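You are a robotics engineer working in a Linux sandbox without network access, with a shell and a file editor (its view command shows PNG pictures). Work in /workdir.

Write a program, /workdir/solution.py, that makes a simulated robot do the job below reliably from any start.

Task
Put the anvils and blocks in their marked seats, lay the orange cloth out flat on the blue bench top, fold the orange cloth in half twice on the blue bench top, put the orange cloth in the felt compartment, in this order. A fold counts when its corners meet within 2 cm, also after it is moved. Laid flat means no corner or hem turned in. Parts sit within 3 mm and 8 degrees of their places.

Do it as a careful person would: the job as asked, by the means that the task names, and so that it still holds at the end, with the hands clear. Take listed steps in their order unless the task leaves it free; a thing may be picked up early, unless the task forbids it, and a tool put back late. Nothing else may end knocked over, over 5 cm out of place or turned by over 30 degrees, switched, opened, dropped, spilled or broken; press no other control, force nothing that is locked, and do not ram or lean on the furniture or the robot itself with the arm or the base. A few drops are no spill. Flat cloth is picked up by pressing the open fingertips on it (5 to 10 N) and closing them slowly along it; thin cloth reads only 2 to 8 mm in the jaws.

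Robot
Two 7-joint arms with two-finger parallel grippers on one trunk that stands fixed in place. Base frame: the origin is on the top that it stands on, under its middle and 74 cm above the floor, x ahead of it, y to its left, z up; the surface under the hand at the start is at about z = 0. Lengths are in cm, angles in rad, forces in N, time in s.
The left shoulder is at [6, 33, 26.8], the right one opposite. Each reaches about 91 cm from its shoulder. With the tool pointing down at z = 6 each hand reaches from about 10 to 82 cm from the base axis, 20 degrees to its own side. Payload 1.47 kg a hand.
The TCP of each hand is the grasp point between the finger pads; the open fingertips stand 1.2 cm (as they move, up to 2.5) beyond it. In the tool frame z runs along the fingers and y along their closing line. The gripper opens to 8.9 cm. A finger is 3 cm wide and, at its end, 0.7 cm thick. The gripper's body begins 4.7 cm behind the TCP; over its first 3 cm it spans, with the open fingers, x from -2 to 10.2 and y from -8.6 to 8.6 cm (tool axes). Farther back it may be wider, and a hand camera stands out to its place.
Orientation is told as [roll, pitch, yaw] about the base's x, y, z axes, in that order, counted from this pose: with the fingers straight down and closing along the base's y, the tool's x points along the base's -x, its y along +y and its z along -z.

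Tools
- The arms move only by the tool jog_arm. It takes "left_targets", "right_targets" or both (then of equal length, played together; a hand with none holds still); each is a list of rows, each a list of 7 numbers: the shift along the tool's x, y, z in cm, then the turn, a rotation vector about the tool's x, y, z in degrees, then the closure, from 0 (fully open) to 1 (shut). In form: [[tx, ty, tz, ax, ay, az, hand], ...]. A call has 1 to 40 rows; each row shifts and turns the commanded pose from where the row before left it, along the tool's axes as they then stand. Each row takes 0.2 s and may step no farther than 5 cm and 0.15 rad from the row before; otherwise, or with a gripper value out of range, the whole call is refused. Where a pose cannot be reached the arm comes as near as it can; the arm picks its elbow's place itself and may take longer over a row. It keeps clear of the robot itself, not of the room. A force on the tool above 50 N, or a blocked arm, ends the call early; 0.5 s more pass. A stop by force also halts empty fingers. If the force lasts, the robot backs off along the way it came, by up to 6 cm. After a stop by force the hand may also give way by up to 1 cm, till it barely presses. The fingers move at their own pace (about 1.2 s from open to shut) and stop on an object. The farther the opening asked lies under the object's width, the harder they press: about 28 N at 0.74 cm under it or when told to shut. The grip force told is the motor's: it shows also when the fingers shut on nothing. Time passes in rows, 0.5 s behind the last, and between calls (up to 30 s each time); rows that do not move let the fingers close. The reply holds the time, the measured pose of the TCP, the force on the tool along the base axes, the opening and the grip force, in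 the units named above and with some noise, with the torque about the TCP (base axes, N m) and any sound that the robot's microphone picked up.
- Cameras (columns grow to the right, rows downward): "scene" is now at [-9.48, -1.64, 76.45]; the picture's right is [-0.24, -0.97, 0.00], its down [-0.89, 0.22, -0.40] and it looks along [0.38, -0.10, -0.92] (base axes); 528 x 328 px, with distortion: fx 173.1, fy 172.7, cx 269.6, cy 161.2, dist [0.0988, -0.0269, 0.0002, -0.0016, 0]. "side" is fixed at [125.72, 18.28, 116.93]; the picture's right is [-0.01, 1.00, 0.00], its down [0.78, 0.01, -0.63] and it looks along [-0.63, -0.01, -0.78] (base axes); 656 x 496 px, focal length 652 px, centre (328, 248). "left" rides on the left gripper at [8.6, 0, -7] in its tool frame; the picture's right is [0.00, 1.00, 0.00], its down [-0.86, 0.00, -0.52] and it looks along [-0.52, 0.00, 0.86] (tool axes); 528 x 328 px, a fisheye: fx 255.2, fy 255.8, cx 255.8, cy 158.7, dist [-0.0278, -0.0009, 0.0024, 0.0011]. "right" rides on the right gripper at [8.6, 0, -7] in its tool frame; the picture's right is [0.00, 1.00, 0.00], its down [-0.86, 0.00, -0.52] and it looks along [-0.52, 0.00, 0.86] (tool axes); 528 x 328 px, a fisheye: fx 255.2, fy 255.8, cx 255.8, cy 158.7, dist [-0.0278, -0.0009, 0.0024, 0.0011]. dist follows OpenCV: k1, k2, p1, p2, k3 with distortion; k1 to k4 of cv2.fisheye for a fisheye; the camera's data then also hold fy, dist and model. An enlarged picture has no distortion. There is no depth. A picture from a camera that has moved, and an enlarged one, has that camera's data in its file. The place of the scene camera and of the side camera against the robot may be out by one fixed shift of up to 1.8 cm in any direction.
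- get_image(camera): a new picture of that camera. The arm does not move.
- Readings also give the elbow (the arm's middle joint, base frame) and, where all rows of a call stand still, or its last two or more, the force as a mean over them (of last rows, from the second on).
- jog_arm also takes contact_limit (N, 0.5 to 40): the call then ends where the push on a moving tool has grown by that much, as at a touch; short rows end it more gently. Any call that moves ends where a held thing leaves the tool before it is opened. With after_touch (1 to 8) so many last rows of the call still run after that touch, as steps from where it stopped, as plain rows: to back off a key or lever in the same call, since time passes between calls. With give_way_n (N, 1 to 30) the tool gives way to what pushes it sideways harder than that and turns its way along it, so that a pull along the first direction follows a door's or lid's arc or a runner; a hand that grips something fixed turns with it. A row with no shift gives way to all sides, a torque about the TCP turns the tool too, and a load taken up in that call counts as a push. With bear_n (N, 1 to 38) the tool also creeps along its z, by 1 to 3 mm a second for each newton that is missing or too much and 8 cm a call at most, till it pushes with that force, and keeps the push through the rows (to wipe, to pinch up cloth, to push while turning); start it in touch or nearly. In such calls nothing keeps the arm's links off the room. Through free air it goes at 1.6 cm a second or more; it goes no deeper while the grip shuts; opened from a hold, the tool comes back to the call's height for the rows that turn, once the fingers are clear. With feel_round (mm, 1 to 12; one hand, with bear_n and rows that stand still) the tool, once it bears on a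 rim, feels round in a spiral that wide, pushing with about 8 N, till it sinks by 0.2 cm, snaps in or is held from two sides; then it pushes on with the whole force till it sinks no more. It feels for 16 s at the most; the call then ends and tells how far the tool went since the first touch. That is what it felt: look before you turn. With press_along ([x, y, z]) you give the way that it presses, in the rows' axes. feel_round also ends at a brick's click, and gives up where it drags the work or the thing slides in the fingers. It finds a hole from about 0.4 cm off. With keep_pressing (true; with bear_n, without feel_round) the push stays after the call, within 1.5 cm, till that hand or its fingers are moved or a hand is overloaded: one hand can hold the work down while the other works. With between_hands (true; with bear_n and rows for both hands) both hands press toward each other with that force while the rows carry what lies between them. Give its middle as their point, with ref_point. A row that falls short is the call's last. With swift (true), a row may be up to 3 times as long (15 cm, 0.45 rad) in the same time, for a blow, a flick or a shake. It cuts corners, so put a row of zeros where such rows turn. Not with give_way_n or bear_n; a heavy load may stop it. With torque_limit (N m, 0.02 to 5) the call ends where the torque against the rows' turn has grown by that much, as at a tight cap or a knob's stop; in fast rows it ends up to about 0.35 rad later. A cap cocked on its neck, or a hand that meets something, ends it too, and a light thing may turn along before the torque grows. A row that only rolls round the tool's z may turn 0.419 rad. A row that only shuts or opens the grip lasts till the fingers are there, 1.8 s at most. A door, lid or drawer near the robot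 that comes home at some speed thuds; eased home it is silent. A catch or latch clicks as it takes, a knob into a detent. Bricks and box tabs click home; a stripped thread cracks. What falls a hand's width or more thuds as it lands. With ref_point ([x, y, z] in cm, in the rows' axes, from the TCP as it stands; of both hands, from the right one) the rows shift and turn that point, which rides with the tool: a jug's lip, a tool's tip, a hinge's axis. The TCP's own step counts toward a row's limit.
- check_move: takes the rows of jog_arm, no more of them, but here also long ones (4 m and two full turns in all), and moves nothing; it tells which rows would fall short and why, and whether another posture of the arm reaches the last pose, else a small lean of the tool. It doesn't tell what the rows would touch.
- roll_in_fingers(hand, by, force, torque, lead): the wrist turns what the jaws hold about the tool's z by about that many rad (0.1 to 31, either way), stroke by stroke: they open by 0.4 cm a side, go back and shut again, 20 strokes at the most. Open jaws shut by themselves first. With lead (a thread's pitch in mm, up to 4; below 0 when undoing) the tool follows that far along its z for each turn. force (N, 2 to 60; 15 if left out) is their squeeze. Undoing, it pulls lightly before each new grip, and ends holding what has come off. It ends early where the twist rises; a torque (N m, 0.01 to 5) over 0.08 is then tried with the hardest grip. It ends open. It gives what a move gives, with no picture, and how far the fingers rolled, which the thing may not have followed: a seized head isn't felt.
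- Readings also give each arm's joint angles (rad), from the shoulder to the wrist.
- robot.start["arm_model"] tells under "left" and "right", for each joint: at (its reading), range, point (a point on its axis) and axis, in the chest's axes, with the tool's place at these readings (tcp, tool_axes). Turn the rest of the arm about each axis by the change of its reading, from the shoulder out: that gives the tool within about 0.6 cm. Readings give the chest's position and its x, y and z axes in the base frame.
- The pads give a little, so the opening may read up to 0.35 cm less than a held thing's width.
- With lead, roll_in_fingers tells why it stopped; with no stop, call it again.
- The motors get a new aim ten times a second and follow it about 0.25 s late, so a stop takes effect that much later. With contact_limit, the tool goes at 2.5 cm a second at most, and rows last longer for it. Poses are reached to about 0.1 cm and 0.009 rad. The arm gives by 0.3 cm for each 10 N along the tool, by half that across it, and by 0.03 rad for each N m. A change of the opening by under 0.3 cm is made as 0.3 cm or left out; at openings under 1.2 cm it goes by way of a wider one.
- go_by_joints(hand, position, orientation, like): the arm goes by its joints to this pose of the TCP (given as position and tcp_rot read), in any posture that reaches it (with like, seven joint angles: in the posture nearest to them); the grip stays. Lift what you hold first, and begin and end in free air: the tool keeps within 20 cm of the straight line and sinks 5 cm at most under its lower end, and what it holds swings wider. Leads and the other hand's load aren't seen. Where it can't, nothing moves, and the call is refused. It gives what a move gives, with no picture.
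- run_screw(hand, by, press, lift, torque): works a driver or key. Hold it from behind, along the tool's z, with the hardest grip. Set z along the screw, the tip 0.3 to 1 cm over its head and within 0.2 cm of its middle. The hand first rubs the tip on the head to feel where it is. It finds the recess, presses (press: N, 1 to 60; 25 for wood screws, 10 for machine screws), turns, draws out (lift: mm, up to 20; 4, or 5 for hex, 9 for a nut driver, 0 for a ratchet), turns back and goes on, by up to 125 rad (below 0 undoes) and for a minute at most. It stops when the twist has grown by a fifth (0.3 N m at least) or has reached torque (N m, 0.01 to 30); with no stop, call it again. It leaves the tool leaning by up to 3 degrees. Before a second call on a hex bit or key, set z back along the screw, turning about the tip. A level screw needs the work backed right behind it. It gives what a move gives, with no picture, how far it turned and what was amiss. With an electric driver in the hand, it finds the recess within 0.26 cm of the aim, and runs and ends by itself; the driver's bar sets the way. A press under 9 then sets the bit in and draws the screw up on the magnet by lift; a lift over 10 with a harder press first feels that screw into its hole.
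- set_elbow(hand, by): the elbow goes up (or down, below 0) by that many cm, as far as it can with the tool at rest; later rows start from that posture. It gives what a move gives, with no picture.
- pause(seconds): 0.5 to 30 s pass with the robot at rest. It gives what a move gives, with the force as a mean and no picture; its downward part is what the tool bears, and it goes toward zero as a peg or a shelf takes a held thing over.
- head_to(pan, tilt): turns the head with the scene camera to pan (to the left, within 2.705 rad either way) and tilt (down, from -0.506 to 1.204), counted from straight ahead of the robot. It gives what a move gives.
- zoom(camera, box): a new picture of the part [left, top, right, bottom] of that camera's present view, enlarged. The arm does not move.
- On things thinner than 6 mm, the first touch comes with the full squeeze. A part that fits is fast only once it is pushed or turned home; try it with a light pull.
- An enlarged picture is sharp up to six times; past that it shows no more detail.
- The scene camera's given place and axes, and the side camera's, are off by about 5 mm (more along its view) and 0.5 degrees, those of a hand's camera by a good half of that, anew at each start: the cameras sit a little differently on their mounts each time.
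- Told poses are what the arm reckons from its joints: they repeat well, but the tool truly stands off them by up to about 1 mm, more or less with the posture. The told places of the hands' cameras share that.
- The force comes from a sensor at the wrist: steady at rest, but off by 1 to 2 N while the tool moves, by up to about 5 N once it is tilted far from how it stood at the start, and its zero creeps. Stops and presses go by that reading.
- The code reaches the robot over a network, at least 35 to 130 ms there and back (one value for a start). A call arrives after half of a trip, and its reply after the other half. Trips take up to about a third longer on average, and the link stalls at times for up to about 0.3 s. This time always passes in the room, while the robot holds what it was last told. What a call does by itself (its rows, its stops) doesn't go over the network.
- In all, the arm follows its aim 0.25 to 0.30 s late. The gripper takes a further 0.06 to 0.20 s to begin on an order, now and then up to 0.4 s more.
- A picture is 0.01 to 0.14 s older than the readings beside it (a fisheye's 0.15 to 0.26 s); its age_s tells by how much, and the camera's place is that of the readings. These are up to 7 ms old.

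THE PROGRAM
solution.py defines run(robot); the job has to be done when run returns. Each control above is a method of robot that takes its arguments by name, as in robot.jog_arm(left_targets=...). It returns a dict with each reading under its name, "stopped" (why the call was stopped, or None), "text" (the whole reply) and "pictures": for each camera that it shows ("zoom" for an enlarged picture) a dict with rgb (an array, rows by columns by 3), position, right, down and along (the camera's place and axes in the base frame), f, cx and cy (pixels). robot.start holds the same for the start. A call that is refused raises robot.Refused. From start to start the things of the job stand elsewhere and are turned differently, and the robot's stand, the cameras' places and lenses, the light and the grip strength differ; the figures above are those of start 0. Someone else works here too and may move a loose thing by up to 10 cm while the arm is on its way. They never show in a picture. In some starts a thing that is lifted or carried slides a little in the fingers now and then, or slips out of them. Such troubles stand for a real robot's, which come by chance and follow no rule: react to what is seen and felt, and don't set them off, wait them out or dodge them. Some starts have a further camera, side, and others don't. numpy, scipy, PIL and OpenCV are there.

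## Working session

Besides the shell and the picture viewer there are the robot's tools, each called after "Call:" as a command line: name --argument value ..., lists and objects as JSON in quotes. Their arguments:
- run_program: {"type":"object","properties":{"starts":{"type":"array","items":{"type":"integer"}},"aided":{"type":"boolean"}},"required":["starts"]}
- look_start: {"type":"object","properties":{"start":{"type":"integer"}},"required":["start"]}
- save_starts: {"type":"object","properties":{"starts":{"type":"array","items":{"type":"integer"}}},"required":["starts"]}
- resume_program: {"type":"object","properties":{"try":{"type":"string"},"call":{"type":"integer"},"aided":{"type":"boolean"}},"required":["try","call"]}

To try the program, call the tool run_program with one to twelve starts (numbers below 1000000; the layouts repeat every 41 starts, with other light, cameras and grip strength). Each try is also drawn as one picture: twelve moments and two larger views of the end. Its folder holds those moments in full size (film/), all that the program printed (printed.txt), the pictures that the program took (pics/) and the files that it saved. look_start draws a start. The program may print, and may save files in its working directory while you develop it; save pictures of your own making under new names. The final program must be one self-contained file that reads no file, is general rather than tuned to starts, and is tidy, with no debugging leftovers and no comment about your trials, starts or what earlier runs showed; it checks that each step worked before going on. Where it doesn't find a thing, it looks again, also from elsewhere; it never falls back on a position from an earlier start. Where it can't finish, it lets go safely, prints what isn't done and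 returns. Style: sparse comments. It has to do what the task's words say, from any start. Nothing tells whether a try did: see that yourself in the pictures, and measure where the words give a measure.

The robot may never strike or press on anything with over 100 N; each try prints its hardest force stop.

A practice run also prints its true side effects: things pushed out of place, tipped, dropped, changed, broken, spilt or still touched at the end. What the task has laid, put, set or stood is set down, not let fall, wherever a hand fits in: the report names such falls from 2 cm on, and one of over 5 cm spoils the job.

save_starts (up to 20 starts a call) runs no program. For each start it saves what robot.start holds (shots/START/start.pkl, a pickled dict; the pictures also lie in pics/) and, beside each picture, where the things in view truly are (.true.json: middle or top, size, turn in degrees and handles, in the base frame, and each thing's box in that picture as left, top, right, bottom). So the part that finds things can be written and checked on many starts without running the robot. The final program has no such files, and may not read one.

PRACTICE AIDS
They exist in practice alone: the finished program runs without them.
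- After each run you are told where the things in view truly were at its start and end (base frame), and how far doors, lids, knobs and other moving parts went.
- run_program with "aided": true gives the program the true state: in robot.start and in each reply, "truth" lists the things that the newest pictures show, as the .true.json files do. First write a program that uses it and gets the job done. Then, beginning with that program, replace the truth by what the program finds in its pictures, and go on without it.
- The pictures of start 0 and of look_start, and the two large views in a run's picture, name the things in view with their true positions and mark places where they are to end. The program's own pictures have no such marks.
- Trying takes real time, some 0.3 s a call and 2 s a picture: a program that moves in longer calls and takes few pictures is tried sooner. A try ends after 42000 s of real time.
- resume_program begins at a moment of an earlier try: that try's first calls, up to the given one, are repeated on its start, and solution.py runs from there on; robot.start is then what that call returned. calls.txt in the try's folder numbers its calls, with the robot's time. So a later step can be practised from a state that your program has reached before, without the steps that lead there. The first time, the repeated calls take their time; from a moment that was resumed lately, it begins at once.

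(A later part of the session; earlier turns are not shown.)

```bash
cd /workdir; cat src/spread.py src/main.py src/devhooks.py src/run_all.py src/run_cloth.py src/run_res.py src/exp12.py
```

```text
class Spreading(ClothWork):
    """Opens the cloth out by hanging it up and drawing it out on the bench, again and again."""

    def __init__(self, site):
        super().__init__(site)
        self.trail, self.held, self.steps_done = None, [], 0
        self.deadline = self.rig.state["time"] + PATIENCE

    def trust(self, outline, mark):
        """How likely a mark is at one of the cloth's own corners; the one that hung lowest always is."""
        odds = outline.neatness(mark) - 0.5
        if self.trail is not None:
            odds += 2.5 * np.exp(((outline.at(mark) - outline.points) @ self.trail).min() / 4)
        former = [0.75 * trust for place, trust in self.held if mark == min(outline.marks, key=lambda m: norm(outline.at(m) - place))]
        return max([1 / (1 + np.exp(-odds))] + former)

    def was_held(self, outline, marks):
        return len(self.held) == 2 and all(norm(outline.at(marks) - place).min() < 7 for place, _ in self.held)

    def single_holds(self, outline, marks):
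        """Pinches for the left hand: at those of the marks that look most like corners, else anywhere on the cloth."""
        spots = []
        for trust, mark in sorted(((self.trust(outline, m), m) for m in marks), reverse=True):
            inward = unit(outline.edges(mark).sum(0))
            spots.append((trust, outline.at(mark) + inward * 5.8, -inward))
        inner = [p for p in Plan(outline.middle, 15, 2.5).points.reshape(-1, 3) if outline.depth(p) > 2]
        for point in sorted(inner, key=outline.depth, reverse=True):
            spots += [(0, at_height(point, z), way) for z in (0, FELT[2]) for way in (self.along, self.across)]
        for (trust, mouth, outward), camera in product(spots, (1, -1)):
            if outline.depth(mouth) > 1:
                hold = Hold(self.rig, {"left": (mouth, outward)}, [camera], GAPE)
                hold.trusts = {"left": trust}
                debug("note", hold, "D", trust, self.site.case.inv()(mouth))
                yield hold.lay(self.place(15, 16), self.way(48), 36, 43)

    def corner_pinch(self, outline, mark, leaving, chord, sense, depth):
        """The pinch next to a mark on the edge that leaves it."""
        along = level(heading(chord) + np.clip(wrap(heading(leaving) - heading(chord)), -0.6, 0.6))
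        inward, depth = np.cross(UP, along) * sense, depth + 1.2 * min(self.misses(outline.at(mark), 9), 3)
        for shift in np.arange(FINGER_IN - 0.2, 7, 0.5):
            mouth = outline.at(mark) + along * shift + inward * depth
            if outline.depth(mouth) > 0.4:
                break
        return mouth, -inward

    def edge_holds(self, outline, first, last, gape):
        """The ways to take the outline's stretch between two marks by its ends."""
        chord = outline.at(last) - outline.at(first)
        pinches = [self.corner_pinch(outline, first, outline.edges(first)[0], chord, 1, gape + ON_HEM),
                   self.corner_pinch(outline, last, outline.edges(last)[1], -chord, -1, gape + ON_HEM)]
        for order, cameras in product((1, -1), ((1, 1), (-1, 1), (1, -1))):
            hold = Hold(self.rig, dict(zip(HANDS, pinches[::order])), cameras, gape)
            hold.trusts = {h: self.trust(outline, mark) for h, mark in zip(HANDS, (first, last)[::order])}
            yield hold

    def over_brink(self, hold, outward, drop, end):
        """Plan to hang the cloth beside the bench and to draw it up over the edge, which wipes its lower hem straight."""
        hold.descent = [hold.at(self.place(0, self.brink + by), z, outward) for by, z in ((-5, drop), (-5, drop - 8), (4, 0.7 * drop - 5))] + end
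        return hold.hang(hold.at(self.place(0, self.brink - 2), drop + 4, outward))

    def on_bench(self, hold):
        forward, overhang = -hold.side * self.across, max(hold.span + 2 * FINGER_IN - CLOTH_SIDE, 0)
        drop = np.hypot(CLOTH_SIDE - hold.depth, CLOTH_SIDE - hold.span)
        return hold.lay(self.place(overhang / 2, 1) + 14 * forward, forward, drop, 35)

    def rough_holds(self, outline, gape):
        """Two-handed holds on a cloth that is still doubled, those first that are most likely on one hem."""
        trust, edges = {m: self.trust(outline, m) for m in outline.marks}, []
        for a, b in product(outline.marks, repeat=2):
            length, way = outline.length(a, b), len(outline.stretch(a, b)) * outline.STEP
            if 17 < length < CLOTH_SIDE + 2 and way < min(1.5 * length, CLOTH_SIDE + 9) and max(trust[a], trust[b]) > 0.4:
                whole = np.exp(-((CLOTH_SIDE - length) / 7) ** 2 - outline.waviness(a, b) / 3)
                if not self.was_held(outline, (a, b)):
                    edges.append((trust[a] + trust[b] + max(trust[a], trust[b]) + 1.2 * whole, a, b))
        for merit, a, b in sorted(edges, reverse=True):
            if merit > max(edges)[0] - 0.9:
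                for hold in self.edge_holds(outline, a, b, gape):
                    hold.neat = min(outline.neatness(a), outline.neatness(b)) > 0.3 and outline.length(a, b) > CLOTH_SIDE - 2.5
                    edge = hold.neat and hold.side < 0
                    debug("note", hold, "R" + "-+"[int(hold.side < 0)] + "e" * int(edge), merit, hold.trusts, self.site.case.inv()(outline.at([a, b]))[:, :2].ravel(), hold.span, max(edges)[0])
                    yield self.ironed(hold) if edge else self.on_bench(hold)

    def ironed(self, hold):
        outward = -hold.side * self.across
        return self.over_brink(hold, outward, CLOTH_SIDE - hold.depth, [hold.at(self.place(0, v), z, outward) for v, z in ((5, 4), (12, 2.5))])

    def hem_holds(self, outline, tries):
        """Holds on a hem of a cloth that lies nearly open. Taking the hem next to the case turns it a quarter round each time."""
        options = []
        for side in outline.sides:
            neatness = min(outline.neatness(side[0]), outline.neatness(side[1]), 1)
            merit = neatness - 0.6 * max(abs(outline.length(*side) - CLOTH_SIDE) - 1.4, 0) - 0.8 * outline.facing(*side) @ self.along
            for hold in self.edge_holds(outline, *side, GAPE):
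                hold.neat = True
                options.append((max(merit, -1) + 0.01 * merit - (0.3 * hold.side + 0.9 * self.was_held(outline, side)) * tries, hold))
        for merit, hold in sorted(options, key=lambda option: -option[0]):
            if hold.side < 0:
                debug("note", hold, "He", merit, np.degrees(hold.station[3] - heading(self.along)), hold.span)
                yield self.ironed(hold)
            debug("note", hold, "H" + "-+"[int(hold.side < 0)], merit, np.degrees(hold.station[3] - heading(self.along)), hold.span)
            yield self.on_bench(hold)

    def tighten(self, hold):
        """Draw the hands apart until the cloth is taut between them or a whole hem long."""
        rig, full = self.rig, CLOTH_SIDE - 2 * FINGER_IN
        if len(hold.pinching) == 2 and hold.span < full - 0.6:
            hold.span = full
            taut = not self.follow(hold, [hold.station], contact_limit=3.5)
            tips = [rig.pose(h)([0, 0, tip_reach(0)]) for h in HANDS]
            hold.span = norm(tips[0] - tips[1]) - 0.5 * taut
            debug("tightened", taut, hold.span, {h: (rig.force(h), rig.width(h)) for h in HANDS})

    def lay_out(self, hold):
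        debug("ACT", *hold.note)
        self.pinch(hold)
        self.trail, self.held = None, []
        single = max(self.rig.width(h) for h in hold.hands) < 2.5 * LAYER
        self.carry(hold, hold.rise[:-1])
        self.tighten(hold)
        self.carry(hold, hold.rise[-1:] + hold.descent)
        if hold.neat or single and len(hold.hands) == 2:
            self.land(hold)
            self.unpinch(hold, hold.gape + 1)
        else:
            self.follow(hold, glide([hold.station, hold.at(hold.station[:3] - 0.6 * level(hold.station[3]), 1.3)]))
            self.let_go()
        self.trail = unit(at_height(hold.rise[-1] - hold.station, 0))
        self.held = [(hold.mouth(h, hold.station) - 3 * self.trail, trust) for h, trust in hold.trusts.items()]
        self.last_seen = hold.station[:3] + (12 if len(hold.hands) == 1 else 9) * self.trail

    def spread(self, usable):
        """Lay the cloth out until it is flat and usable gives a hold on it.

        Layers that keep clinging together are parted by narrower pinches, then by one far from the edges.
        """
        doubled, opened, stuck, smoothed = 0, 0, 0, False
        while self.rig.state["time"] < self.deadline:
            outline, bluntest = self.look(wary=True), np.pi if smoothed else 2.1
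            hold = outline.is_flat(bluntest) and usable(outline)
            if hold:
                return hold
            faults = outline.faulty_corners(bluntest)
            smoothed = outline.share > 0.92 and 0 < len(faults) < 3 and max(cut for *_, cut in faults) < 3.5 and not smoothed
            if not smoothed:
                stuck = stuck % 6 + 1 if outline.share < 0.52 else 0
                if outline.share > 0.76:
                    opened += 1
                    hold = opened <= 6 and self.first_feasible(self.hem_holds(outline, opened))
                elif (outline.share > 0.3 or self.held) and stuck < 6:
                    doubled += 1
                    hold = doubled <= 5 and self.first_feasible(self.rough_holds(outline, 4.0 if stuck < 4 else 3.2))
                if not hold:
                    doubled, opened, hold = 0, 0, self.first_feasible(self.single_holds(outline, outline.marks if stuck < 6 else []))
                if not hold:
                    raise Trouble("the cloth is out of reach")
            try:
                if hold:
                    self.lay_out(hold)
                else:
                    for corner, outward, cut in faults:
                        self.pat("left", corner - 1.2 * outward, outward, np.clip(2 * cut + 0.5, 3, 6))
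            except (Trouble, self.rig.robot.Refused) as trouble:
                self.recover(trouble)
        raise Trouble("the cloth would not lie as it should")

    def recover(self, trouble):
        print(f"{trouble}; trying again")
        debug("TROUBLE", str(trouble))
        self.let_go()


CLOTH_STEPS = ["laying the cloth out flat", "folding it twice", "putting it in the felt compartment"]


def stand_clear(rig):
    """Set down whatever is still held, open the hands and park them."""
    for hand in HANDS:
        try:
            if rig.state[hand + "_finger_force"] > 5:
                tool = rig.pose(hand)
                rig.move({hand: Pose(at_height(tool.p, min(tool.p[2], 4)), tool.R)}, step=0.5, contact_limit=5)
                rig.grip(hand, rig.width(hand) + 1.5, rows=4, rest=2)
            rig.park(hand)
        except (Trouble, rig.robot.Refused) as trouble:
            print(trouble)


def run(robot):
    rig, folding, undone = Rig(robot), None, ["seating the anvils and blocks"] + CLOTH_STEPS
    debug("begin", rig)
    try:
        site = Site(rig)
        Seating(site).run()
        undone = CLOTH_STEPS
        folding = Folding(site)
        folding.run()
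        print("The parts are seated and the folded cloth is in the felt compartment.")
    except Exception as trouble:
        debug("CRASH", traceback.format_exc()[-900:])
        print(f"Stopped: {trouble}. Not done: {', '.join(undone[folding.steps_done if folding else 0:])}.")
    stand_clear(rig)
    debug("ACT", "DONE", fold_error(15))


import pickle, time, traceback
np.set_printoptions(precision=2, suppress=True, linewidth=250)
V = {}
DEV = dict(t0=time.time(), n=0, rig=None, limit=1500, log=open("log.txt", "w"))
TN = {'flat anvil': 'flat anvil', 'vee anvil': 'vee anvil', 'steel block': 'steel hardness block', 'brass block': 'brass hardness block'}


def plain(x):
    if isinstance(x, View):
        return dict(kind="view", rgb=x.rgb, told=plain(x.told), pose=plain(x.pose), f=x.f, centre=x.centre, lens=x.lens,
                    fingers=[(s.half, plain(s.pose), s.round) for s in x.fingers])
    if isinstance(x, Pose):
        return dict(kind="pose", p=x.p, R=x.R)
    if isinstance(x, dict):
        return {k: plain(v) for k, v in x.items()}
    if isinstance(x, (list, tuple)):
        return [plain(v) for v in x]
    return x


def truth(name):
    for t in DEV["rig"].state.get("truth") or []:
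        if t["name"] == TN.get(name, name):
            return t


def keep(tag, **items):
    DEV["n"] += 1
    rig = DEV["rig"]
    items.update(truth=rig.state.get("truth"), tools={h: rig.pose(h) for h in HANDS})
    pickle.dump(plain(items), open(f"d{DEV['n']:03d}_{tag.replace(' ', '_')}.pkl", "wb"))
    return f"#{DEV['n']}"


def debug(tag, *a):
    if tag == "begin":
        DEV.update(rig=a[0], t0=time.time())
        return
    if tag == "note":
        a[0].note = a[1:]
        return
    if tag == "open corner":
        job, corner, outward = a
        rig = job.rig
        debug("hand", dict(keep=1, view=rig.close_up("right", corner, 6)), cloth_truth(job), fold_error(15))
        return
    if tag == "found":
        job, views = a
        a = [keep(tag, views=views, parts=job.parts, case=job.site.case)]
        a += [(n[:3], job.site.case.inv()(p.p), round(np.degrees(tilt_of(p.R)))) for n, p in job.parts.items()]
    elif tag == "peek":
        a = [keep(tag, view=peek(a[0], a[1])), *a[2:], cloth_truth(a[0])]
    elif len(a) == 5 and isinstance(a[1], View):
        name, view, before, after, agreement = a
        t = truth(name)
        a = [keep(tag, name=name, view=view, before=before, after=after), name, "shift", after.p - before.p,
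             "turn", np.degrees(rotvec(after.R @ before.R.T)), agreement]
        if t and tag != "seat row":
            a += ["seen-true", after.p - t["centre"], "tilt", np.degrees(tilt_of(after.R)), t["tilt"], "yaw", t["yaw"]]
    elif a and isinstance(a[0], dict) and a[0].pop("keep", 0):
        a = [keep(tag, **a[0]), *a[1:]]
    sim = DEV["rig"].state.get("time", 0) if DEV["rig"] else 0
    text = " ".join(f"{x:.2f}" if isinstance(x, float) else str(x) for x in a).replace("array", "").replace("\n", " | ")
    print(f"[{sim:.0f} {time.time() - DEV['t0']:.0f}] {tag}: {text}", file=DEV["log"], flush=True)
    if time.time() - DEV["t0"] > DEV["limit"]:
        DEV["limit"] = 1e9
        raise OutOfTime()


class OutOfTime(BaseException):
    pass


def start_number(robot):
    return {(36.9, 28.0, 36.0): 0, (38.7, 25.4, 28.2): 1, (41.9, 19.7, 29.9): 2, (44.3, 29.9, 25.5): 3, (35.0, 30.2, 35.0): 4, (42.1, 32.0, 29.1): 5, (32.9, 21.2, 36.1): 6, (42.1, 33.0, 25.8): 7, (38.8, 25.3, 30.4): 8, (47.7, 39.8, 27.7): 9, (37.1, 27.6, 36.2): 10, (39.1, 24.6, 32.8): 11, (39.8, 23.7, 29.6): 12, (37.8, 26.8, 30.9): 13, (50.3, 32.8, 28.1): 14, (44.3, 29.8, 31.8): 15, (39.1, 24.7, 28.7): 16, (37.3, 27.4, 30.6): 17, (37.9, 26.5, 32.2): 18, (42.1, 32.8, 27.7): 19, (51.4, 42.1, 31.3): 20, (43.1, 35.1, 28.6): 21, (42.6, 18.0, 28.6): 22, (39.9, 33.6, 29.7): 23, (41.9, 27.6, 28.2): 24, (39.2, 30.9, 27.6): 25, (36.4, 28.4, 31.4): 26, (41.1, 34.0, 28.0): 27, (49.8, 37.1, 35.6): 28, (50.0, 35.0, 30.5): 29}.get(tuple(round(float(x), 1) for x in robot.start["left_position"]), -1)


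def cloth_truth(job):
    t = truth("orange cloth")
    return t and (np.round(job.site.case.inv()(t["own_corners"]), 1).tolist(), t["top_z"], t.get("lies_open"))


def fold_error(length):
    t = truth("orange cloth")
    if not t:
        return None
    c = np.array(t["own_corners"])
    d = norm(c[:, None] - c)
    return "ERR", round(float(d.max() if length < 20 else min(max(d[0, 1], d[2, 3]), max(d[0, 3], d[1, 2]))), 2)


def peek(job, point):
    rig = job.rig
    camera = "side" if "side" in rig.robot.start["pictures"] else "scene"
    wide = View(rig.robot.start["pictures"][camera])
    point = at_height(point, point[2] * 0.55)
    half = wide.f[0] * 21 / norm(point - wide.pose.p)
    m = np.clip(wide.project(point), half, wide.size - 1 - half)
    reply = rig.note(rig.robot.zoom(camera=camera, box=np.round([*(m - half), *(m + half)]).astype(int).tolist()))
    return View(reply["pictures"]["zoom"])


whole_job, _apart = run, Folding.corners_apart


def corners_apart(self, stacks):
    apart, t = _apart(self, stacks), truth("orange cloth")
    if t:
        c = np.array(t["own_corners"])
        near = {h: c[norm(c - s[0]) < 10] for h, s in stacks.items()}
        true = [h for h, n in near.items() if (norm(n[:, None] - n).max() > 2 if len(n) else h in apart and not DEV.get("again"))]
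        DEV["again"] = bool(true) and not DEV.get("again")
        debug("GATE", apart, true)
        return true
    return apart


Folding.corners_apart = corners_apart


def run(robot):
    DEV["limit"] = 10500
    try:
        whole_job(robot)
    except OutOfTime:
        debug("CRASH", "OutOfTime")


whole_job, _apart, _run = run, Folding.corners_apart, Folding.run
Seating.run = Seating.take_in = lambda *a: None


def corners_apart(self, stacks):
    apart, t = _apart(self, stacks), truth("orange cloth")
    if t:
        c = np.array(t["own_corners"])
        near = {h: c[norm(c - s[0]) < 10] for h, s in stacks.items()}
        true = [h for h, n in near.items() if (norm(n[:, None] - n).max() > 2 if len(n) else h in apart and not DEV.get("again"))]
        DEV["again"] = bool(true) and not DEV.get("again")
        debug("GATE", apart, true)
        return true
    return apart


def again(self):
    for k in range(DEV.get("cycles", 9)):
        self.deadline = 1e9
        _run(self)
        debug("ACT", "DONE", fold_error(15))


Folding.corners_apart, Folding.run = corners_apart, again


def run(robot):
    DEV["limit"] = 2700
    try:
        whole_job(robot)
    except OutOfTime:
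        debug("CRASH", "OutOfTime")


def known_site(rig, log):
    import re
    site = Site.__new__(Site)
    site.rig = rig
    for line in open(log):
        if "calibrated:" in line:
            x = [float(v) for v in re.findall(r"-?\d+\.?\d*(?:e-?\d+)?", line.split("calibrated:")[1])]
            rig.mount["left" if " left " in line else "right"] = Pose(x[:3], turn(np.radians(x[3:6])))
            site.case = Pose(x[6:9], turn(UP * np.radians(x[9])))
    b = site.bench = Bench.__new__(Bench)
    b.plan = Plan(site.case.p, 85, .5)
    q = site.case.inv()(b.plan.points)
    b.map = clearance((abs(q[..., 0] - 15.1) < 60) & (abs(q[..., 1] - 9.1) < 35.5), .5)
    return site


def run(robot):
    rig = DEV["rig"] = Rig(robot)
    DEV.update(limit=1500, t0=time.time())
    queue = open("/workdir/queue.txt").read().strip().split("\n")
    open("/workdir/queue.txt", "w").write("\n".join(queue[1:] or queue))
    source, stages, options = queue[0].split(" ", 2)
    V.update(eval("dict(" + options + ")"))
    debug("V", queue[0])
    robot.start["pictures"] = {}
    for camera in ("side", "scene"):
        try:
            robot.start["pictures"][camera] = robot.get_image(camera=camera)["pictures"][camera]
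        except Exception:
            pass
    try:
        if "w" in stages:
            Folding.find_brink = lambda *a: -26.8
        job = Folding(known_site(rig, f"/workdir/runs/{source}/log.txt"))
        job.last_seen = job.site.case([32, 0, 0])
        outline = job.look(25 if "1" in stages else 20, 0.3, "w" in stages)
        if "1" in stages:
            outline = job.first_fold(job.first_feasible(job.first_holds(outline)))
        if "2" in stages:
            outline = job.second_fold(outline)
        if "s" in stages:
            job.stow(outline)
    except (Exception, OutOfTime):
        debug("CRASH", traceback.format_exc()[-900:])


def known_site(rig, log):
    import re
    site = Site.__new__(Site)
    site.rig = rig
    for line in open(log):
        if "calibrated:" in line:
            x = [float(v) for v in re.findall(r"-?\d+\.?\d*(?:e-?\d+)?", line.split("calibrated:")[1])]
            rig.mount["left" if " left " in line else "right"] = Pose(x[:3], turn(np.radians(x[3:6])))
            site.case = Pose(x[6:9], turn(UP * np.radians(x[9])))
    b = site.bench = Bench.__new__(Bench)
    b.plan = Plan(site.case.p, 85, .5)
    q = site.case.inv()(b.plan.points)
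    b.map = clearance((abs(q[..., 0] - 15.1) < 60) & (abs(q[..., 1] - 9.1) < 35.5), .5)
    return site


def release2(self):
    rig = self.rig
    tool = rig.pose("left")
    along = level(tool_yaw(tool.R) + 1.5 * np.pi)
    forward, mouth = np.cross(UP, along), at_height(tool([0, 0, tip_reach(0)]), 0)
    far = Pose(mouth - along * 10.9 + forward * 1.55, turn(UP * heading(along)))
    snap = lambda: debug("hand", dict(keep=1, view=rig.close_up("left", mouth + along, 8)), rig.force("left"), rig.force("right"))
    rig.stroke({"right": np.outer([.3, .6, 1], -0.88 * UP)}, [0] * 3)
    for way in V["ways"]:
        poses, widths = [], []
        for by, y, z, w, *more in way:
            lean, spin = (more + [0, 0])[:2]
            poses.append(tips_at(mouth + along * (by + w / 2) + forward * y + UP * z, tool_axes(tool_yaw(tool.R) + spin, -along * lean), w))
            widths.append(w)
        start = DEV.get("cmd") or rig.pose("left")
        legs = [max(1, int(np.ceil(max(norm(b.p - a.p) / V.get("step", .6), abs(wb - wa) / 1.0, norm(rotvec(a.R.T @ b.R)) / .13)))) for a, b, wa, wb in zip([start] + poses, poses, [rig.opening["left"]] + widths, widths)]
        P, W = [], []
        for a, b, wa, wb, n in zip([start] + poses, poses, [rig.opening["left"]] + widths, widths, legs):
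            for s in np.arange(1, n + 1) / n:
                P.append(Pose(a.p + (b.p - a.p) * s, a.R @ turn(rotvec(a.R.T @ b.R) * s)))
                W.append(wa + (wb - wa) * s)
        rig.opening["left"] = W[-1]
        rig.jog({"left": rig.rows(start, P, W)})
        DEV["cmd"] = None if rig.state["stopped"] else P[-1]
        snap()
    rig.stroke({"right": [0.3 * UP, 0.65 * UP]}, [0, 0])
    self.unclasp(unit(forward - along))
    self.last_seen = far([8, -8, 0])
    self.look(14, 0.3)
    debug("FOLDED", fold_error(15))


def release3(self):
    rig, felt, outward = self.rig, self.site.case(FELT), self.way(-45)
    snap = lambda: debug("hand", dict(keep=1, view=rig.close_up("right", felt + 8 * outward, 7)), rig.force("right"), fold_error(15), cloth_truth(self))
    for way in V["ways"]:
        poses = [clasp_pose(felt + outward * by + UP * z, outward, pitch) for by, z, pitch, *_ in way]
        if len(way[0]) == 3:
            rig.move({"right": poses}, step=V.get("step", 1.5), rest=1)
        else:
            poses = [clasp_pose(felt + outward * by + UP * z, outward, pitch, w) for by, z, pitch, w in way]
            rig.opening["right"] = way[-1][3]
            rig.jog({"right": rig.rows(rig.pose("right"), poses, [w[3] for w in way])})
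        snap()
    for at, run_up in V.get("pats", []):
        self.pat("right", felt + at * outward + 4 * LAYER * UP, outward, run_up)
        snap()
    self.last_seen = felt
    self.look(14, FELT[2] + 0.3)
    debug("FOLDED", fold_error(15))


def run(robot):
    rig = DEV["rig"] = Rig(robot)
    DEV.update(limit=900, t0=time.time())
    queue = open("/workdir/queue.txt").read().strip().split("\n")
    open("/workdir/queue.txt", "w").write("\n".join(queue[1:] or queue))
    source, stage, options = queue[0].split(" ", 2)
    V.update(eval("dict(" + options + ")"))
    debug("V", queue[0])
    try:
        Folding.find_brink, look = (lambda *a: -26.8), Folding.look_from_above
        Folding.look_from_above = lambda *a: None
        job = Folding(known_site(rig, f"/workdir/runs/{source}/log.txt"))
        Folding.look_from_above = look
        globals()["release" + stage](job)
    except (Exception, OutOfTime):
        debug("CRASH", traceback.format_exc()[-900:])
```

```bash
cd /workdir; cat src/shapes.py | sed -n 1,168p; grep -n "def tips_at" -A14 src/base.py; grep -n "def tip_reach" -A6 src/*.py | head -20
```

```text
class Solid:
    """A box, or a cylinder along its z, given by its half sizes."""

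    def __init__(self, half, pose, round_=False):
        self.half, self.round = np.array(half, float), round_
        self.pose = pose if isinstance(pose, Pose) else Pose(pose)

    def placed(self, pose):
        return Solid(self.half, pose @ self.pose, self.round)

    def distance(self, points):
        q = (points - self.pose.p) @ self.pose.R
        if self.round:
            d = np.stack([norm(q[..., :2]), np.abs(q[..., 2])], -1) - self.half[1:]
        else:
            d = np.abs(q) - self.half
        return norm(np.maximum(d, 0)) + np.minimum(d.max(-1), 0)

    def hit(self, origin, rays, grow=0.0):
        """The multiple of each ray at which it enters, or infinity."""
        o, d, half = (origin - self.pose.p) @ self.pose.R, rays @ self.pose.R + 1e-12, self.half + grow
        near, far = (-np.sign(d) * half - o) / d, (np.sign(d) * half - o) / d
        near, far = near.max(-1), far.min(-1)
        if self.round:
            a, b = (d[..., :2] ** 2).sum(-1), d[..., :2] @ o[:2]
            square = b * b - a * (o[:2] @ o[:2] - half[0] ** 2)
            root = np.sqrt(np.maximum(square, 0))
            near, far = np.maximum(near, (-b - root) / a), np.minimum(far, (-b + root) / a)
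        return np.where((near < far) & (far > 0), near, np.inf)


def hidden(solids, eye, points, grow=-0.03):
    out = np.zeros(points.shape[:-1], bool)
    for solid in solids:
        out |= solid.hit(eye, points - eye, grow) < 1
    return out


def line_edge(a, b, face1=UP, face2=UP, spacing=0.25):
    """Edge samples, each with its point, tangent and the normals of the faces that meet there."""
    a, b = np.array(a, float), np.array(b, float)
    n = max(1, round(norm(b - a) / spacing))
    return np.array([[a + (b - a) * (i + 0.5) / n, unit(b - a), unit(face1), unit(face2)] for i in range(n)])


def ring_edge(middle, radius, cap, side=True):
    n = round(2 * np.pi * radius / 0.25)
    spokes = [level(a) for a in np.arange(n) * 2 * np.pi / n]
    return np.array([[middle + r * radius, np.cross(UP, r), UP * cap, r if side else UP * cap] for r in spokes])


def frame_edge(middle, half_x, half_y, spacing=0.25):
    corners = np.array(middle) + np.array([[-1, -1, 0], [1, -1, 0], [1, 1, 0], [-1, 1, 0]]) * [half_x, half_y, 0]
    return np.vstack([line_edge(corners[i - 1], corners[i], spacing=spacing) for i in range(4)])


def prism_edge(profile, half_x):
    """Edges of an anticlockwise (y, z) profile drawn out along x."""
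    points = np.array([[0, y, z] for y, z in profile], float)
    x = np.array([1.0, 0, 0])
    faces = np.cross(np.roll(points, -1, 0) - points, x)
    edges = []
    for i, p in enumerate(points):
        edges.append(line_edge(p - x * half_x, p + x * half_x, faces[i - 1], faces[i]))
        edges += [line_edge(points[i - 1] + s * half_x, p + s * half_x, faces[i - 1], s) for s in (x, -x)]
    return np.vstack(edges)


def cylinder(radius, low, high):
    return Solid([radius, radius, (high - low) / 2], UP * (high + low) / 2, True)


def tilts(spacing, limit=180):
    """Rotations that tip z over by up to limit degrees, evenly spread."""
    out = []
    for tilt in np.radians(np.arange(0, limit + 1, spacing)):
        n = max(1, round(360 * np.sin(tilt) / spacing))
        out += [turn(level(a) * tilt) for a in np.arange(n) * 2 * np.pi / n]
    return out


def spins(count, span=np.pi):
    return [turn(UP * a) for a in np.arange(count) * span / count]


class Shape:
    def __init__(self, solids, edges=()):
        self.solids = solids
        rims = [ring_edge(s.pose.p + UP * cap * (s.half[2] - 0.04), s.half[0] - 0.04, cap)
                for s in solids if s.round for cap in (1, -1)]
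        self.edges = np.vstack([*edges, *rims])
        self.points = self.edges[:, 0]
        self.foot = min(s.pose.p[2] - s.half[2] for s in solids)

    def placed(self, pose):
        return [s.placed(pose) for s in self.solids]

    def outline(self, eye):
        """Points and tangents of the edges that show from eye, all in the shape's own frame."""
        facing = np.einsum("nij,nj->ni", self.edges[:, 2:], unit(eye - self.points)).max(1) > 0.02
        points, tangents = [self.points[facing]], [self.edges[facing, 1]]
        for s in self.solids:
            if s.round and norm(eye[:2]) > 0.25 * norm(eye):
                along = np.outer(np.arange(0.2 - s.half[2], s.half[2] - 0.1, 0.22), UP)
                for sign in (1, -1):
                    flank = level(heading(eye) + sign * np.arccos(min(1, s.half[0] / norm(eye[:2]))))
                    points.append(s.pose.p + flank * s.half[0] + along)
                    tangents.append(np.tile(UP, (len(along), 1)))
        points, tangents = np.vstack(points), np.vstack(tangents)
        shown = ~hidden(self.solids, eye, points, -0.07)
        return points[shown], tangents[shown]


FLAT_ANVIL = Shape([cylinder(2.0, 0.25, 1.75), cylinder(0.9, -1.75, 0.29)])
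VEE_BODY = Shape([cylinder(1.7, -0.1, 1.1), cylinder(0.9, -2.1, -0.06)])
VEE_ANVIL = Shape(VEE_BODY.solids + [Solid([1.15, 0.22, 0.55], [0, y, 1.55]) for y in (0.93, -0.93)],
                  [prism_edge([(0, 1.1), (1.15, 1.1), (1.15, 2.1), (0.9, 2.1)], 1.15),
                   prism_edge([(0, 1.1), (-0.9, 2.1), (-1.15, 2.1), (-1.15, 1.1)], 1.15)])
BLOCK = Shape([Solid([1.6, 2.2, 0.9], [0, 0, 0])],
              [prism_edge([(-2.17, -0.87), (2.17, -0.87), (2.17, 0.88), (-2.17, 0.88)], 1.57)])
SHAPES = {"flat anvil": FLAT_ANVIL, "vee anvil": VEE_ANVIL, "steel block": BLOCK, "brass block": BLOCK}

# The case's frame: origin on the bench under its middle, x along the labels as they read, y toward the felt.
CASE_TOP = 4.2
FELT = np.array([0.0, 2.8, 1.8])
FELT_HALF = np.array([10.2, 10.0])
SEATS = {"flat anvil": [-8.0, -10.4, 3.95], "vee anvil": [-2.6, -10.4, 4.3],
         "steel block": [2.8, -10.15, 4.4], "brass block": [8.0, -10.15, 4.4]}
LABELS = np.array([[seat[0], -13.06, CASE_TOP] for seat in SEATS.values()])
BOARD = Solid([13, 18, 0.6], [0, -3.4, 0.6])
STANDS = [Solid([1.6, 1.6, 1.1], [x, -18.15, 2.3]) for x in (-3.5, 9.5)]
CASE = Shape([BOARD, *STANDS, Solid([11, 3.2, 1.5], [0, -10.4, 2.7]), Solid([11, 0.4, 1.5], [0, 13.2, 2.7]),
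              Solid([*FELT_HALF, 0.3], FELT - UP * 0.3), *[Solid([0.4, 10.4, 1.5], [x, 3.2, 2.7]) for x in (-10.6, 10.6)],
              *[Solid([1.35, 1.35, 0.25], [x, y, 1.45]) for x in (-10.4, 10.4) for y in (-13, 13)]],
             [*[frame_edge(label, 1.81, 0.47) for label in LABELS], frame_edge(UP * CASE_TOP, 10.96, 13.56, 1.0),
              frame_edge([0, 2.85, CASE_TOP], 10.32, 10.08, 0.7), frame_edge([0, -3.4, 1.2], 12.96, 17.97, 1.5)])
SEAT_ROW = Shape(CASE.solids, [*[frame_edge(label, 1.81, 0.47) for label in LABELS],
                               frame_edge([0, -10.4, CASE_TOP], 10.96, 3.16, 0.6),
                               *[frame_edge(at_height(seat, CASE_TOP), 1.78, 2.39) if SHAPES[name] is BLOCK else
                                 ring_edge(at_height(seat, CASE_TOP), 1.075, 1, False) for name, seat in SEATS.items()]])

ROBOT_FEET = [Solid([radius, radius, 13], [x, y, 13], True) for x, y, radius in ((0, 0, 7.5), (6, 33, 7), (6, -33, 7))]


def gripper_solids(width):
    """The fingers, their links and the hand's body, in the tool frame."""
    tip, solids = tip_reach(width), []
    for side in (1, -1):
        solids += [Solid([1.55, 0.36, 1.0], [0, side * (width / 2 + 0.36), tip - 1.0]),
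                   Solid([1.55, 0.6, 2.3], [0, side * (width / 2 + 0.6), tip - 3.9]),
                   Solid([1.7, 1.7, 2.0], [0, side * (width / 2 + 2.2), tip - 6.3])]
    return solids + [Solid([3.8, 5.5, 5.0], [0, 0, -12.5]), Solid([4.5, 4.5, 8.0], [0, 0, -22], True)]


def gripper_points(width):
    """Points on the skin of the hand and of its camera, in the tool frame."""
    grid = np.stack(np.meshgrid(*[np.linspace(-1, 1, 5)] * 3), -1).reshape(-1, 3)
    grid = grid[np.abs(grid).max(1) == 1]
    camera = [Solid([2.0, 2.5, 2.4], [8.4, 0, -7.8]), Solid([3.0, 2.5, 1.5], [6.0, 0, -11.0])]
    return np.vstack([s.pose(grid * s.half) for s in gripper_solids(width) + camera])


def gap(solids, points):
    """The least distance of the points from the solids and from the bench top."""
    low = points[points[:, 2] < max(9, points[:, 2].min() + 0.1)]
    return min([low[:, 2].min()] + [s.distance(low).min() for s in solids])
311:def tips_at(point, R, width=0.0):
312-    return Pose(np.asarray(point) - R[:, 2] * tip_reach(width), R)
src/base.py:73:def tip_reach(width):
src/base.py-74-    """How far the fingertips stand beyond the TCP; they swing on 5.5 cm links."""
src/base.py-75-    return np.sqrt(5.5 ** 2 - (3.55 - (FULL_OPEN - width) / 2) ** 2) - 3.0
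src/base.py-76-
src/base.py-77-
src/base.py-78-def tool_axes(yaw, lean=(0, 0, 0)):
src/base.py-79-    """Tool turned by yaw, with its fingers leaning from straight down toward the level vector lean (rad)."""
```

```bash
cd /workdir; sed -n 95,312p src/base.py; cat exps.py; cat t32.py
```

```text
class View:
    """A picture with its camera."""

    def __init__(self, picture, mount=Pose(), fingers=(), gain=1.0):
        self.rgb, self.fingers = picture["rgb"], fingers
        self.tint(gain)
        axes = np.array([picture["right"], picture["down"], picture["along"]], float).T
        self.told = Pose(picture["position"], Rotation.from_matrix(axes).as_matrix())
        self.pose = self.told @ mount
        self.f = np.array([picture["f"], picture.get("fy", picture["f"])], float)
        self.centre = np.array([picture["cx"], picture["cy"]], float)
        self.size = np.array(self.rgb.shape[1::-1])
        self.lens = None
        if picture.get("model"):
            k = picture["dist"]
            if picture["model"] == "fisheye":
                a = np.linspace(0, 1.5, 400)
                self.lens = np.tan(a), a * (1 + k[0] * a ** 2 + k[1] * a ** 4 + k[2] * a ** 6 + k[3] * a ** 8)
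            else:
                r = np.linspace(0, 1.9, 400)
                self.lens = r, np.maximum.accumulate(r * (1 + k[0] * r ** 2 + k[1] * r ** 4 + k[4] * r ** 6))

    def tint(self, gain):
        self.rgb, self.tone = np.uint8(np.minimum(self.rgb * gain + 0.5, 255)), None

    def project(self, points):
        q = (np.asarray(points, float) - self.pose.p) @ self.pose.R
        xy = q[..., :2] / np.maximum(q[..., 2:], 1e-3)
        if self.lens:
            r = np.maximum(norm(xy), 1e-9)
            xy = xy * (np.interp(r, *self.lens, right=50) / r)[..., None]
        return xy * self.f + self.centre

    def rays(self, pixels):
        xy = (np.asarray(pixels, float) - self.centre) / self.f
        if self.lens:
            r = np.maximum(norm(xy), 1e-9)
            xy = xy * (np.interp(r, *self.lens[::-1]) / r)[..., None]
        return unit(np.concatenate([xy, np.ones_like(xy[..., :1])], -1) @ self.pose.R.T)

    def on_level(self, pixels, z):
        d = self.rays(pixels)
        return self.pose.p + d * (z - self.pose.p[2]) / np.minimum(d[..., 2:], -1e-3)

    def inside(self, pixels, margin=0):
        return np.all((pixels >= margin) & (pixels <= self.size - 1 - margin), -1)


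class Rig:
    """The two arms and their cameras, moved by poses in the base frame."""

    def __init__(self, robot):
        self.robot = robot
        self.state = dict(robot.start)
        self.opening = {h: self.width(h) if self.state[h + "_finger_force"] < 5 else 0.0 for h in HANDS}
        self.mount = dict.fromkeys((*HANDS, "scene"), Pose())
        self.gain = dict.fromkeys(self.mount, 1.0)
        self.shoulder = {"left": np.array([6, 33, 26.8]), "right": np.array([6, -33, 26.8])}
        self.lens = {}

    def note(self, reply):
        self.state.update(reply)
        return reply

    def pose(self, hand):
        R = Rotation.from_euler("xyz", self.state[hand + "_tcp_rot"]).as_matrix() @ TOOL_DOWN
        return Pose(self.state[hand + "_position"], R)

    def width(self, hand):
        return self.state[hand + "_width"]

    def force(self, hand):
        return np.array(self.state[hand + "_ft_force"], float)

    def fingers(self):
        return [solid.placed(self.pose(h)) for h in HANDS for solid in gripper_solids(self.width(h))]

    def last_joint(self, hand):
        return self.state[hand + "_joint angles"][6] * SIDE[hand]

    def wrist_turn(self, hand, pose):
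        """The tool's yaw counted from the middle of the last joint's range."""
        return wrap(tool_yaw(pose.R) - heading(pose([0, 0, -25]) - self.shoulder[hand]) - np.pi)

    def path(self, hand, goals, step, swing, counts=None):
        """Poses from the present one through the goals, never turning the wrist through its stop."""
        start = self.pose(hand)
        twist = self.last_joint(hand) + wrap(self.wrist_turn(hand, start) - self.last_joint(hand))
        legs = []
        for i, goal in enumerate(goals):
            yaw0, lean0, lean1 = tool_yaw(start.R), tool_lean(start.R), tool_lean(goal.R)
            spin = wrap(tool_yaw(goal.R) - yaw0)
            change = self.wrist_turn(hand, goal) - twist
            if abs(spin) > 0.3 or norm(goal.p - start.p) > 15:
                spin = change + wrap(spin - change)
            twist += spin + wrap(change - spin)
            n = counts[i] if counts else int(max(1, np.ceil(norm(goal.p - start.p) / step),
                                                 np.ceil(np.hypot(spin, 1.3 * norm(lean1 - lean0)) / swing)))
            legs.append([Pose(start.p + (goal.p - start.p) * s, tool_axes(yaw0 + spin * s, lean0 + (lean1 - lean0) * s))
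                         for s in np.arange(1, n + 1) / n])
            start = goal
        return legs

    def rows(self, start, poses, openings):
        out = []
        for pose, opening in zip(poses, openings):
            step = start.inv() @ pose
            closure = float(np.clip(1 - opening / FULL_OPEN, 0, 1))
            out.append([*step.p.tolist(), *np.degrees(rotvec(step.R)).tolist(), closure])
            start = pose
        return out

    def jog(self, rows, **options):
        for i in range(0, len(next(iter(rows.values()))), 40):
            reply = self.note(self.robot.jog_arm(**{h + "_targets": r[i:i + 40] for h, r in rows.items()}, **options))
            debug("jog", {h: self.pose(h).p for h in rows}, (reply["stopped"] or "")[:90], [l[:300] for l in reply["text"].split("\n") if "out of reach" in l] or "")
            if reply["stopped"] or "out of reach" in reply["text"]:
                return False
        return True

    def move(self, goals, opening=None, step=4.0, swing=0.125, rest=0, **options):
        """Take each hand in goals through its poses, together; tells whether they came through."""
        goals = {h: [g] if isinstance(g, Pose) else list(g) for h, g in goals.items()}
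        counts = np.max([[len(leg) for leg in self.path(h, g, step, swing)] for h, g in goals.items()], 0).tolist()
        rows = {}
        for h, g in goals.items():
            poses = sum(self.path(h, g, step, swing, counts), []) + g[-1:] * rest
            self.opening[h] = self.opening[h] if opening is None else opening
            rows[h] = self.rows(self.pose(h), poses, [self.opening[h]] * len(poses))
        return self.jog(rows, **options)

    def stroke(self, shifts, openings, **options):
        """Shift the hands from where they were last sent, a row for each shift, so that a push is kept up."""
        rows = {}
        for h, way in shifts.items():
            widths = openings[h] if isinstance(openings, dict) else openings
            rows[h] = self.rows(self.pose(h), [self.pose(h).shifted(by) for by in way], widths)
            self.opening[h] = widths[-1]
        return self.jog(rows, **options)

    def route(self, hand, goal, height=16.0):
        """Up, across and down to the goal."""
        ends = self.pose(hand), goal
        return [Pose(at_height(end.p, max(end.p[2], height)), end.R) for end in ends] + [goal]

    def travel(self, hand, goal, opening=None):
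        if self.move({hand: self.route(hand, goal)}, opening, rest=2):
            return
        if not self.state["stopped"]:
            self.unbend(hand)
        if not self.move({hand: self.route(hand, goal, 22)}, opening, rest=2):
            raise Trouble(f"the {hand} hand was stopped on its way")

    def repose(self, hand, pose):
        """Go to the pose by the joints, into the posture with the elbow up."""
        like = [-SIDE[hand] * heading(pose.p - self.shoulder[hand]), 0.3, 0, 2, 0, 1.2, SIDE[hand] * self.wrist_turn(hand, pose)]
        try:
            self.note(self.robot.go_by_joints(hand=hand, position=pose.p.tolist(), like=list(map(float, like)),
                                              orientation=Rotation.from_matrix(pose.R @ TOOL_DOWN).as_euler("xyz").tolist()))
            debug("reposed", hand, self.state[hand + "_joint angles"], self.state["stopped"])
        except self.robot.Refused as refusal:
            print(refusal)

    def unbend(self, hand):
        """Bring an arm that has run out of reach back to an easy place."""
        out = at_height(self.pose(hand).p - self.shoulder[hand], 0)
        self.repose(hand, Pose(self.shoulder[hand] + unit(out) * np.clip(norm(out) - 10, 30, 50), tool_axes(heading(out) + np.pi)))

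    def park(self, hand):
        outward = 0.7 * SIDE[hand]
        place = self.shoulder[hand] + 30 * level(outward) + 2 * UP
        if norm(self.pose(hand).p - place) > 3:
            self.travel(hand, Pose(place, tool_axes(outward + np.pi + np.clip(self.last_joint(hand), -2.4, 2.4))))

    def reaches(self, hand, goals):
        poses = sum(self.path(hand, goals, 12.0, 0.5), [])
        try:
            reply = self.robot.check_move(**{hand + "_targets": self.rows(self.pose(hand), poses, [4.0] * len(poses))})
        except self.robot.Refused as refusal:
            debug("refused", str(refusal))
            return False
        debug("check", reply["text"][:300])
        return "fall short" not in reply["text"]

    def grip(self, hand, opening, rows=1, rest=0):
        openings = np.linspace(self.opening[hand], opening, rows + 1)[1:].tolist() + [opening] * rest
        return self.stroke({hand: np.zeros((len(openings), 3))}, openings)

    def picture(self, camera):
        picture = self.note(self.robot.get_image(camera=camera))["pictures"][camera]
        view = View(picture, self.mount[camera], self.fingers(), self.gain[camera])
        if camera in HANDS:
            self.lens[camera] = View(picture)
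            self.lens[camera].pose = self.pose(camera).inv() @ view.told
        return view

    def close_up(self, hand, point, radius):
        """An enlarged picture of a ball round the point."""
        if hand not in self.lens:
            self.picture(hand)
        lens = self.lens[hand]
        q = self.pose(hand).inv()(point)
        half = min(lens.f[0] * np.arctan(radius / norm(q - lens.pose.p)), lens.size[1] / 2 - 1)
        middle = np.clip(lens.project(q), half, lens.size - 1 - half)
        box = np.round([*(middle - half), *(middle + half)]).astype(int).tolist()
        picture = self.note(self.robot.zoom(camera=hand, box=box))["pictures"]["zoom"]
        return View(picture, self.mount[hand], self.fingers(), self.gain[hand])


def camera_pose(target, distance, yaw, slant=0.0):
    """Tool pose whose camera looks at target, heading yaw, slant rad up from straight down."""
    R = tool_axes(yaw, level(yaw) * (slant - CAMERA_TILT))
    sight = level(yaw) * np.sin(slant) - UP * np.cos(slant)
    return Pose(np.asarray(target) - sight * distance - R @ CAMERA_AT, R)


def tips_at(point, R, width=0.0):
    return Pose(np.asarray(point) - R[:, 2] * tip_reach(width), R)
"""exps.py size run,run : all kept pictures of resumed runs, one row each"""
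from dev import *
import cv2,re
size=int(sys.argv[1]); rows=[]
for r in sys.argv[2].split(','):
    d=glob.glob(f'runs/{int(r):03d}_start*')[0]; ims=[]
    for f in sorted(glob.glob(d+'/d0*.pkl')):
        im=cv2.resize(pickle.load(open(f,'rb'))['view']['rgb'][...,::-1],(size,size),interpolation=cv2.INTER_AREA)
        cv2.putText(im,f'{r}#{f.split("/d")[-1][:3]}',(2,12),0,.45,(0,255,255),1); ims.append(im)
    rows.append(ims[-(1800//size):])
    print(r,' '.join(re.findall(r"'ERR', ([\d.]+)",open(d+'/log.txt').read())),[l[:140] for l in open(d+'/log.txt') if 'stopped' in l or 'CRASH' in l or 'reach' in l], [l.split(':')[1].split('[[')[0][-7:] for l in open(d+'/log.txt') if 'look:' in l])
n=max(map(len,rows))
cv2.imwrite('pics/m.png',np.vstack([np.hstack(r+[np.zeros_like(r[0])]*(n-len(r))) for r in rows]))
"""t32.py runs : stow, true corners (bottom..top) relative to their mean in the packet frame, per stage"""
import sys,glob,re,ast
import numpy as np
np.set_printoptions(precision=1,suppress=True,linewidth=250,floatmode='fixed')
for run in sys.argv[1].split(','):
  for f in sorted(glob.glob(f'runs/{int(run):03d}_start*/log.txt'),key=lambda f:int(re.search(r'start(\d+)',f)[1])):
    L=[l.split('] ',1)[1].strip() for l in open(f)]
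    s=re.search(r'start(\d+)',f)[1]
    for i,l in enumerate(L):
        if l=='ACT: st':
            k=max(j for j in range(i) if L[j].startswith('look')); order=None
            print(s)
            for t in [L[k]]+L[i+1:]:
                if t.startswith(('TROUBLE','STOWED')): print('   ',t[:50]); break
                if t.startswith(('ACT','clasped')): print('   ',t[:40])
                m=re.search(r'\((\[\[[^(]*\]\]), ',t)
                if m:
                    c=np.array(ast.literal_eval(m[1]))
                    if order is None: order=np.argsort(c[:,2])
                    c=c[order]; e=np.linalg.norm(c[:,None]-c,axis=-1).max()
                    print('   ',t.split(':')[0].ljust(6),re.search(r'#(\d+)',t)[0].ljust(5),'%.2f'%e,c[0],*(c[1:]-c[0]))
```

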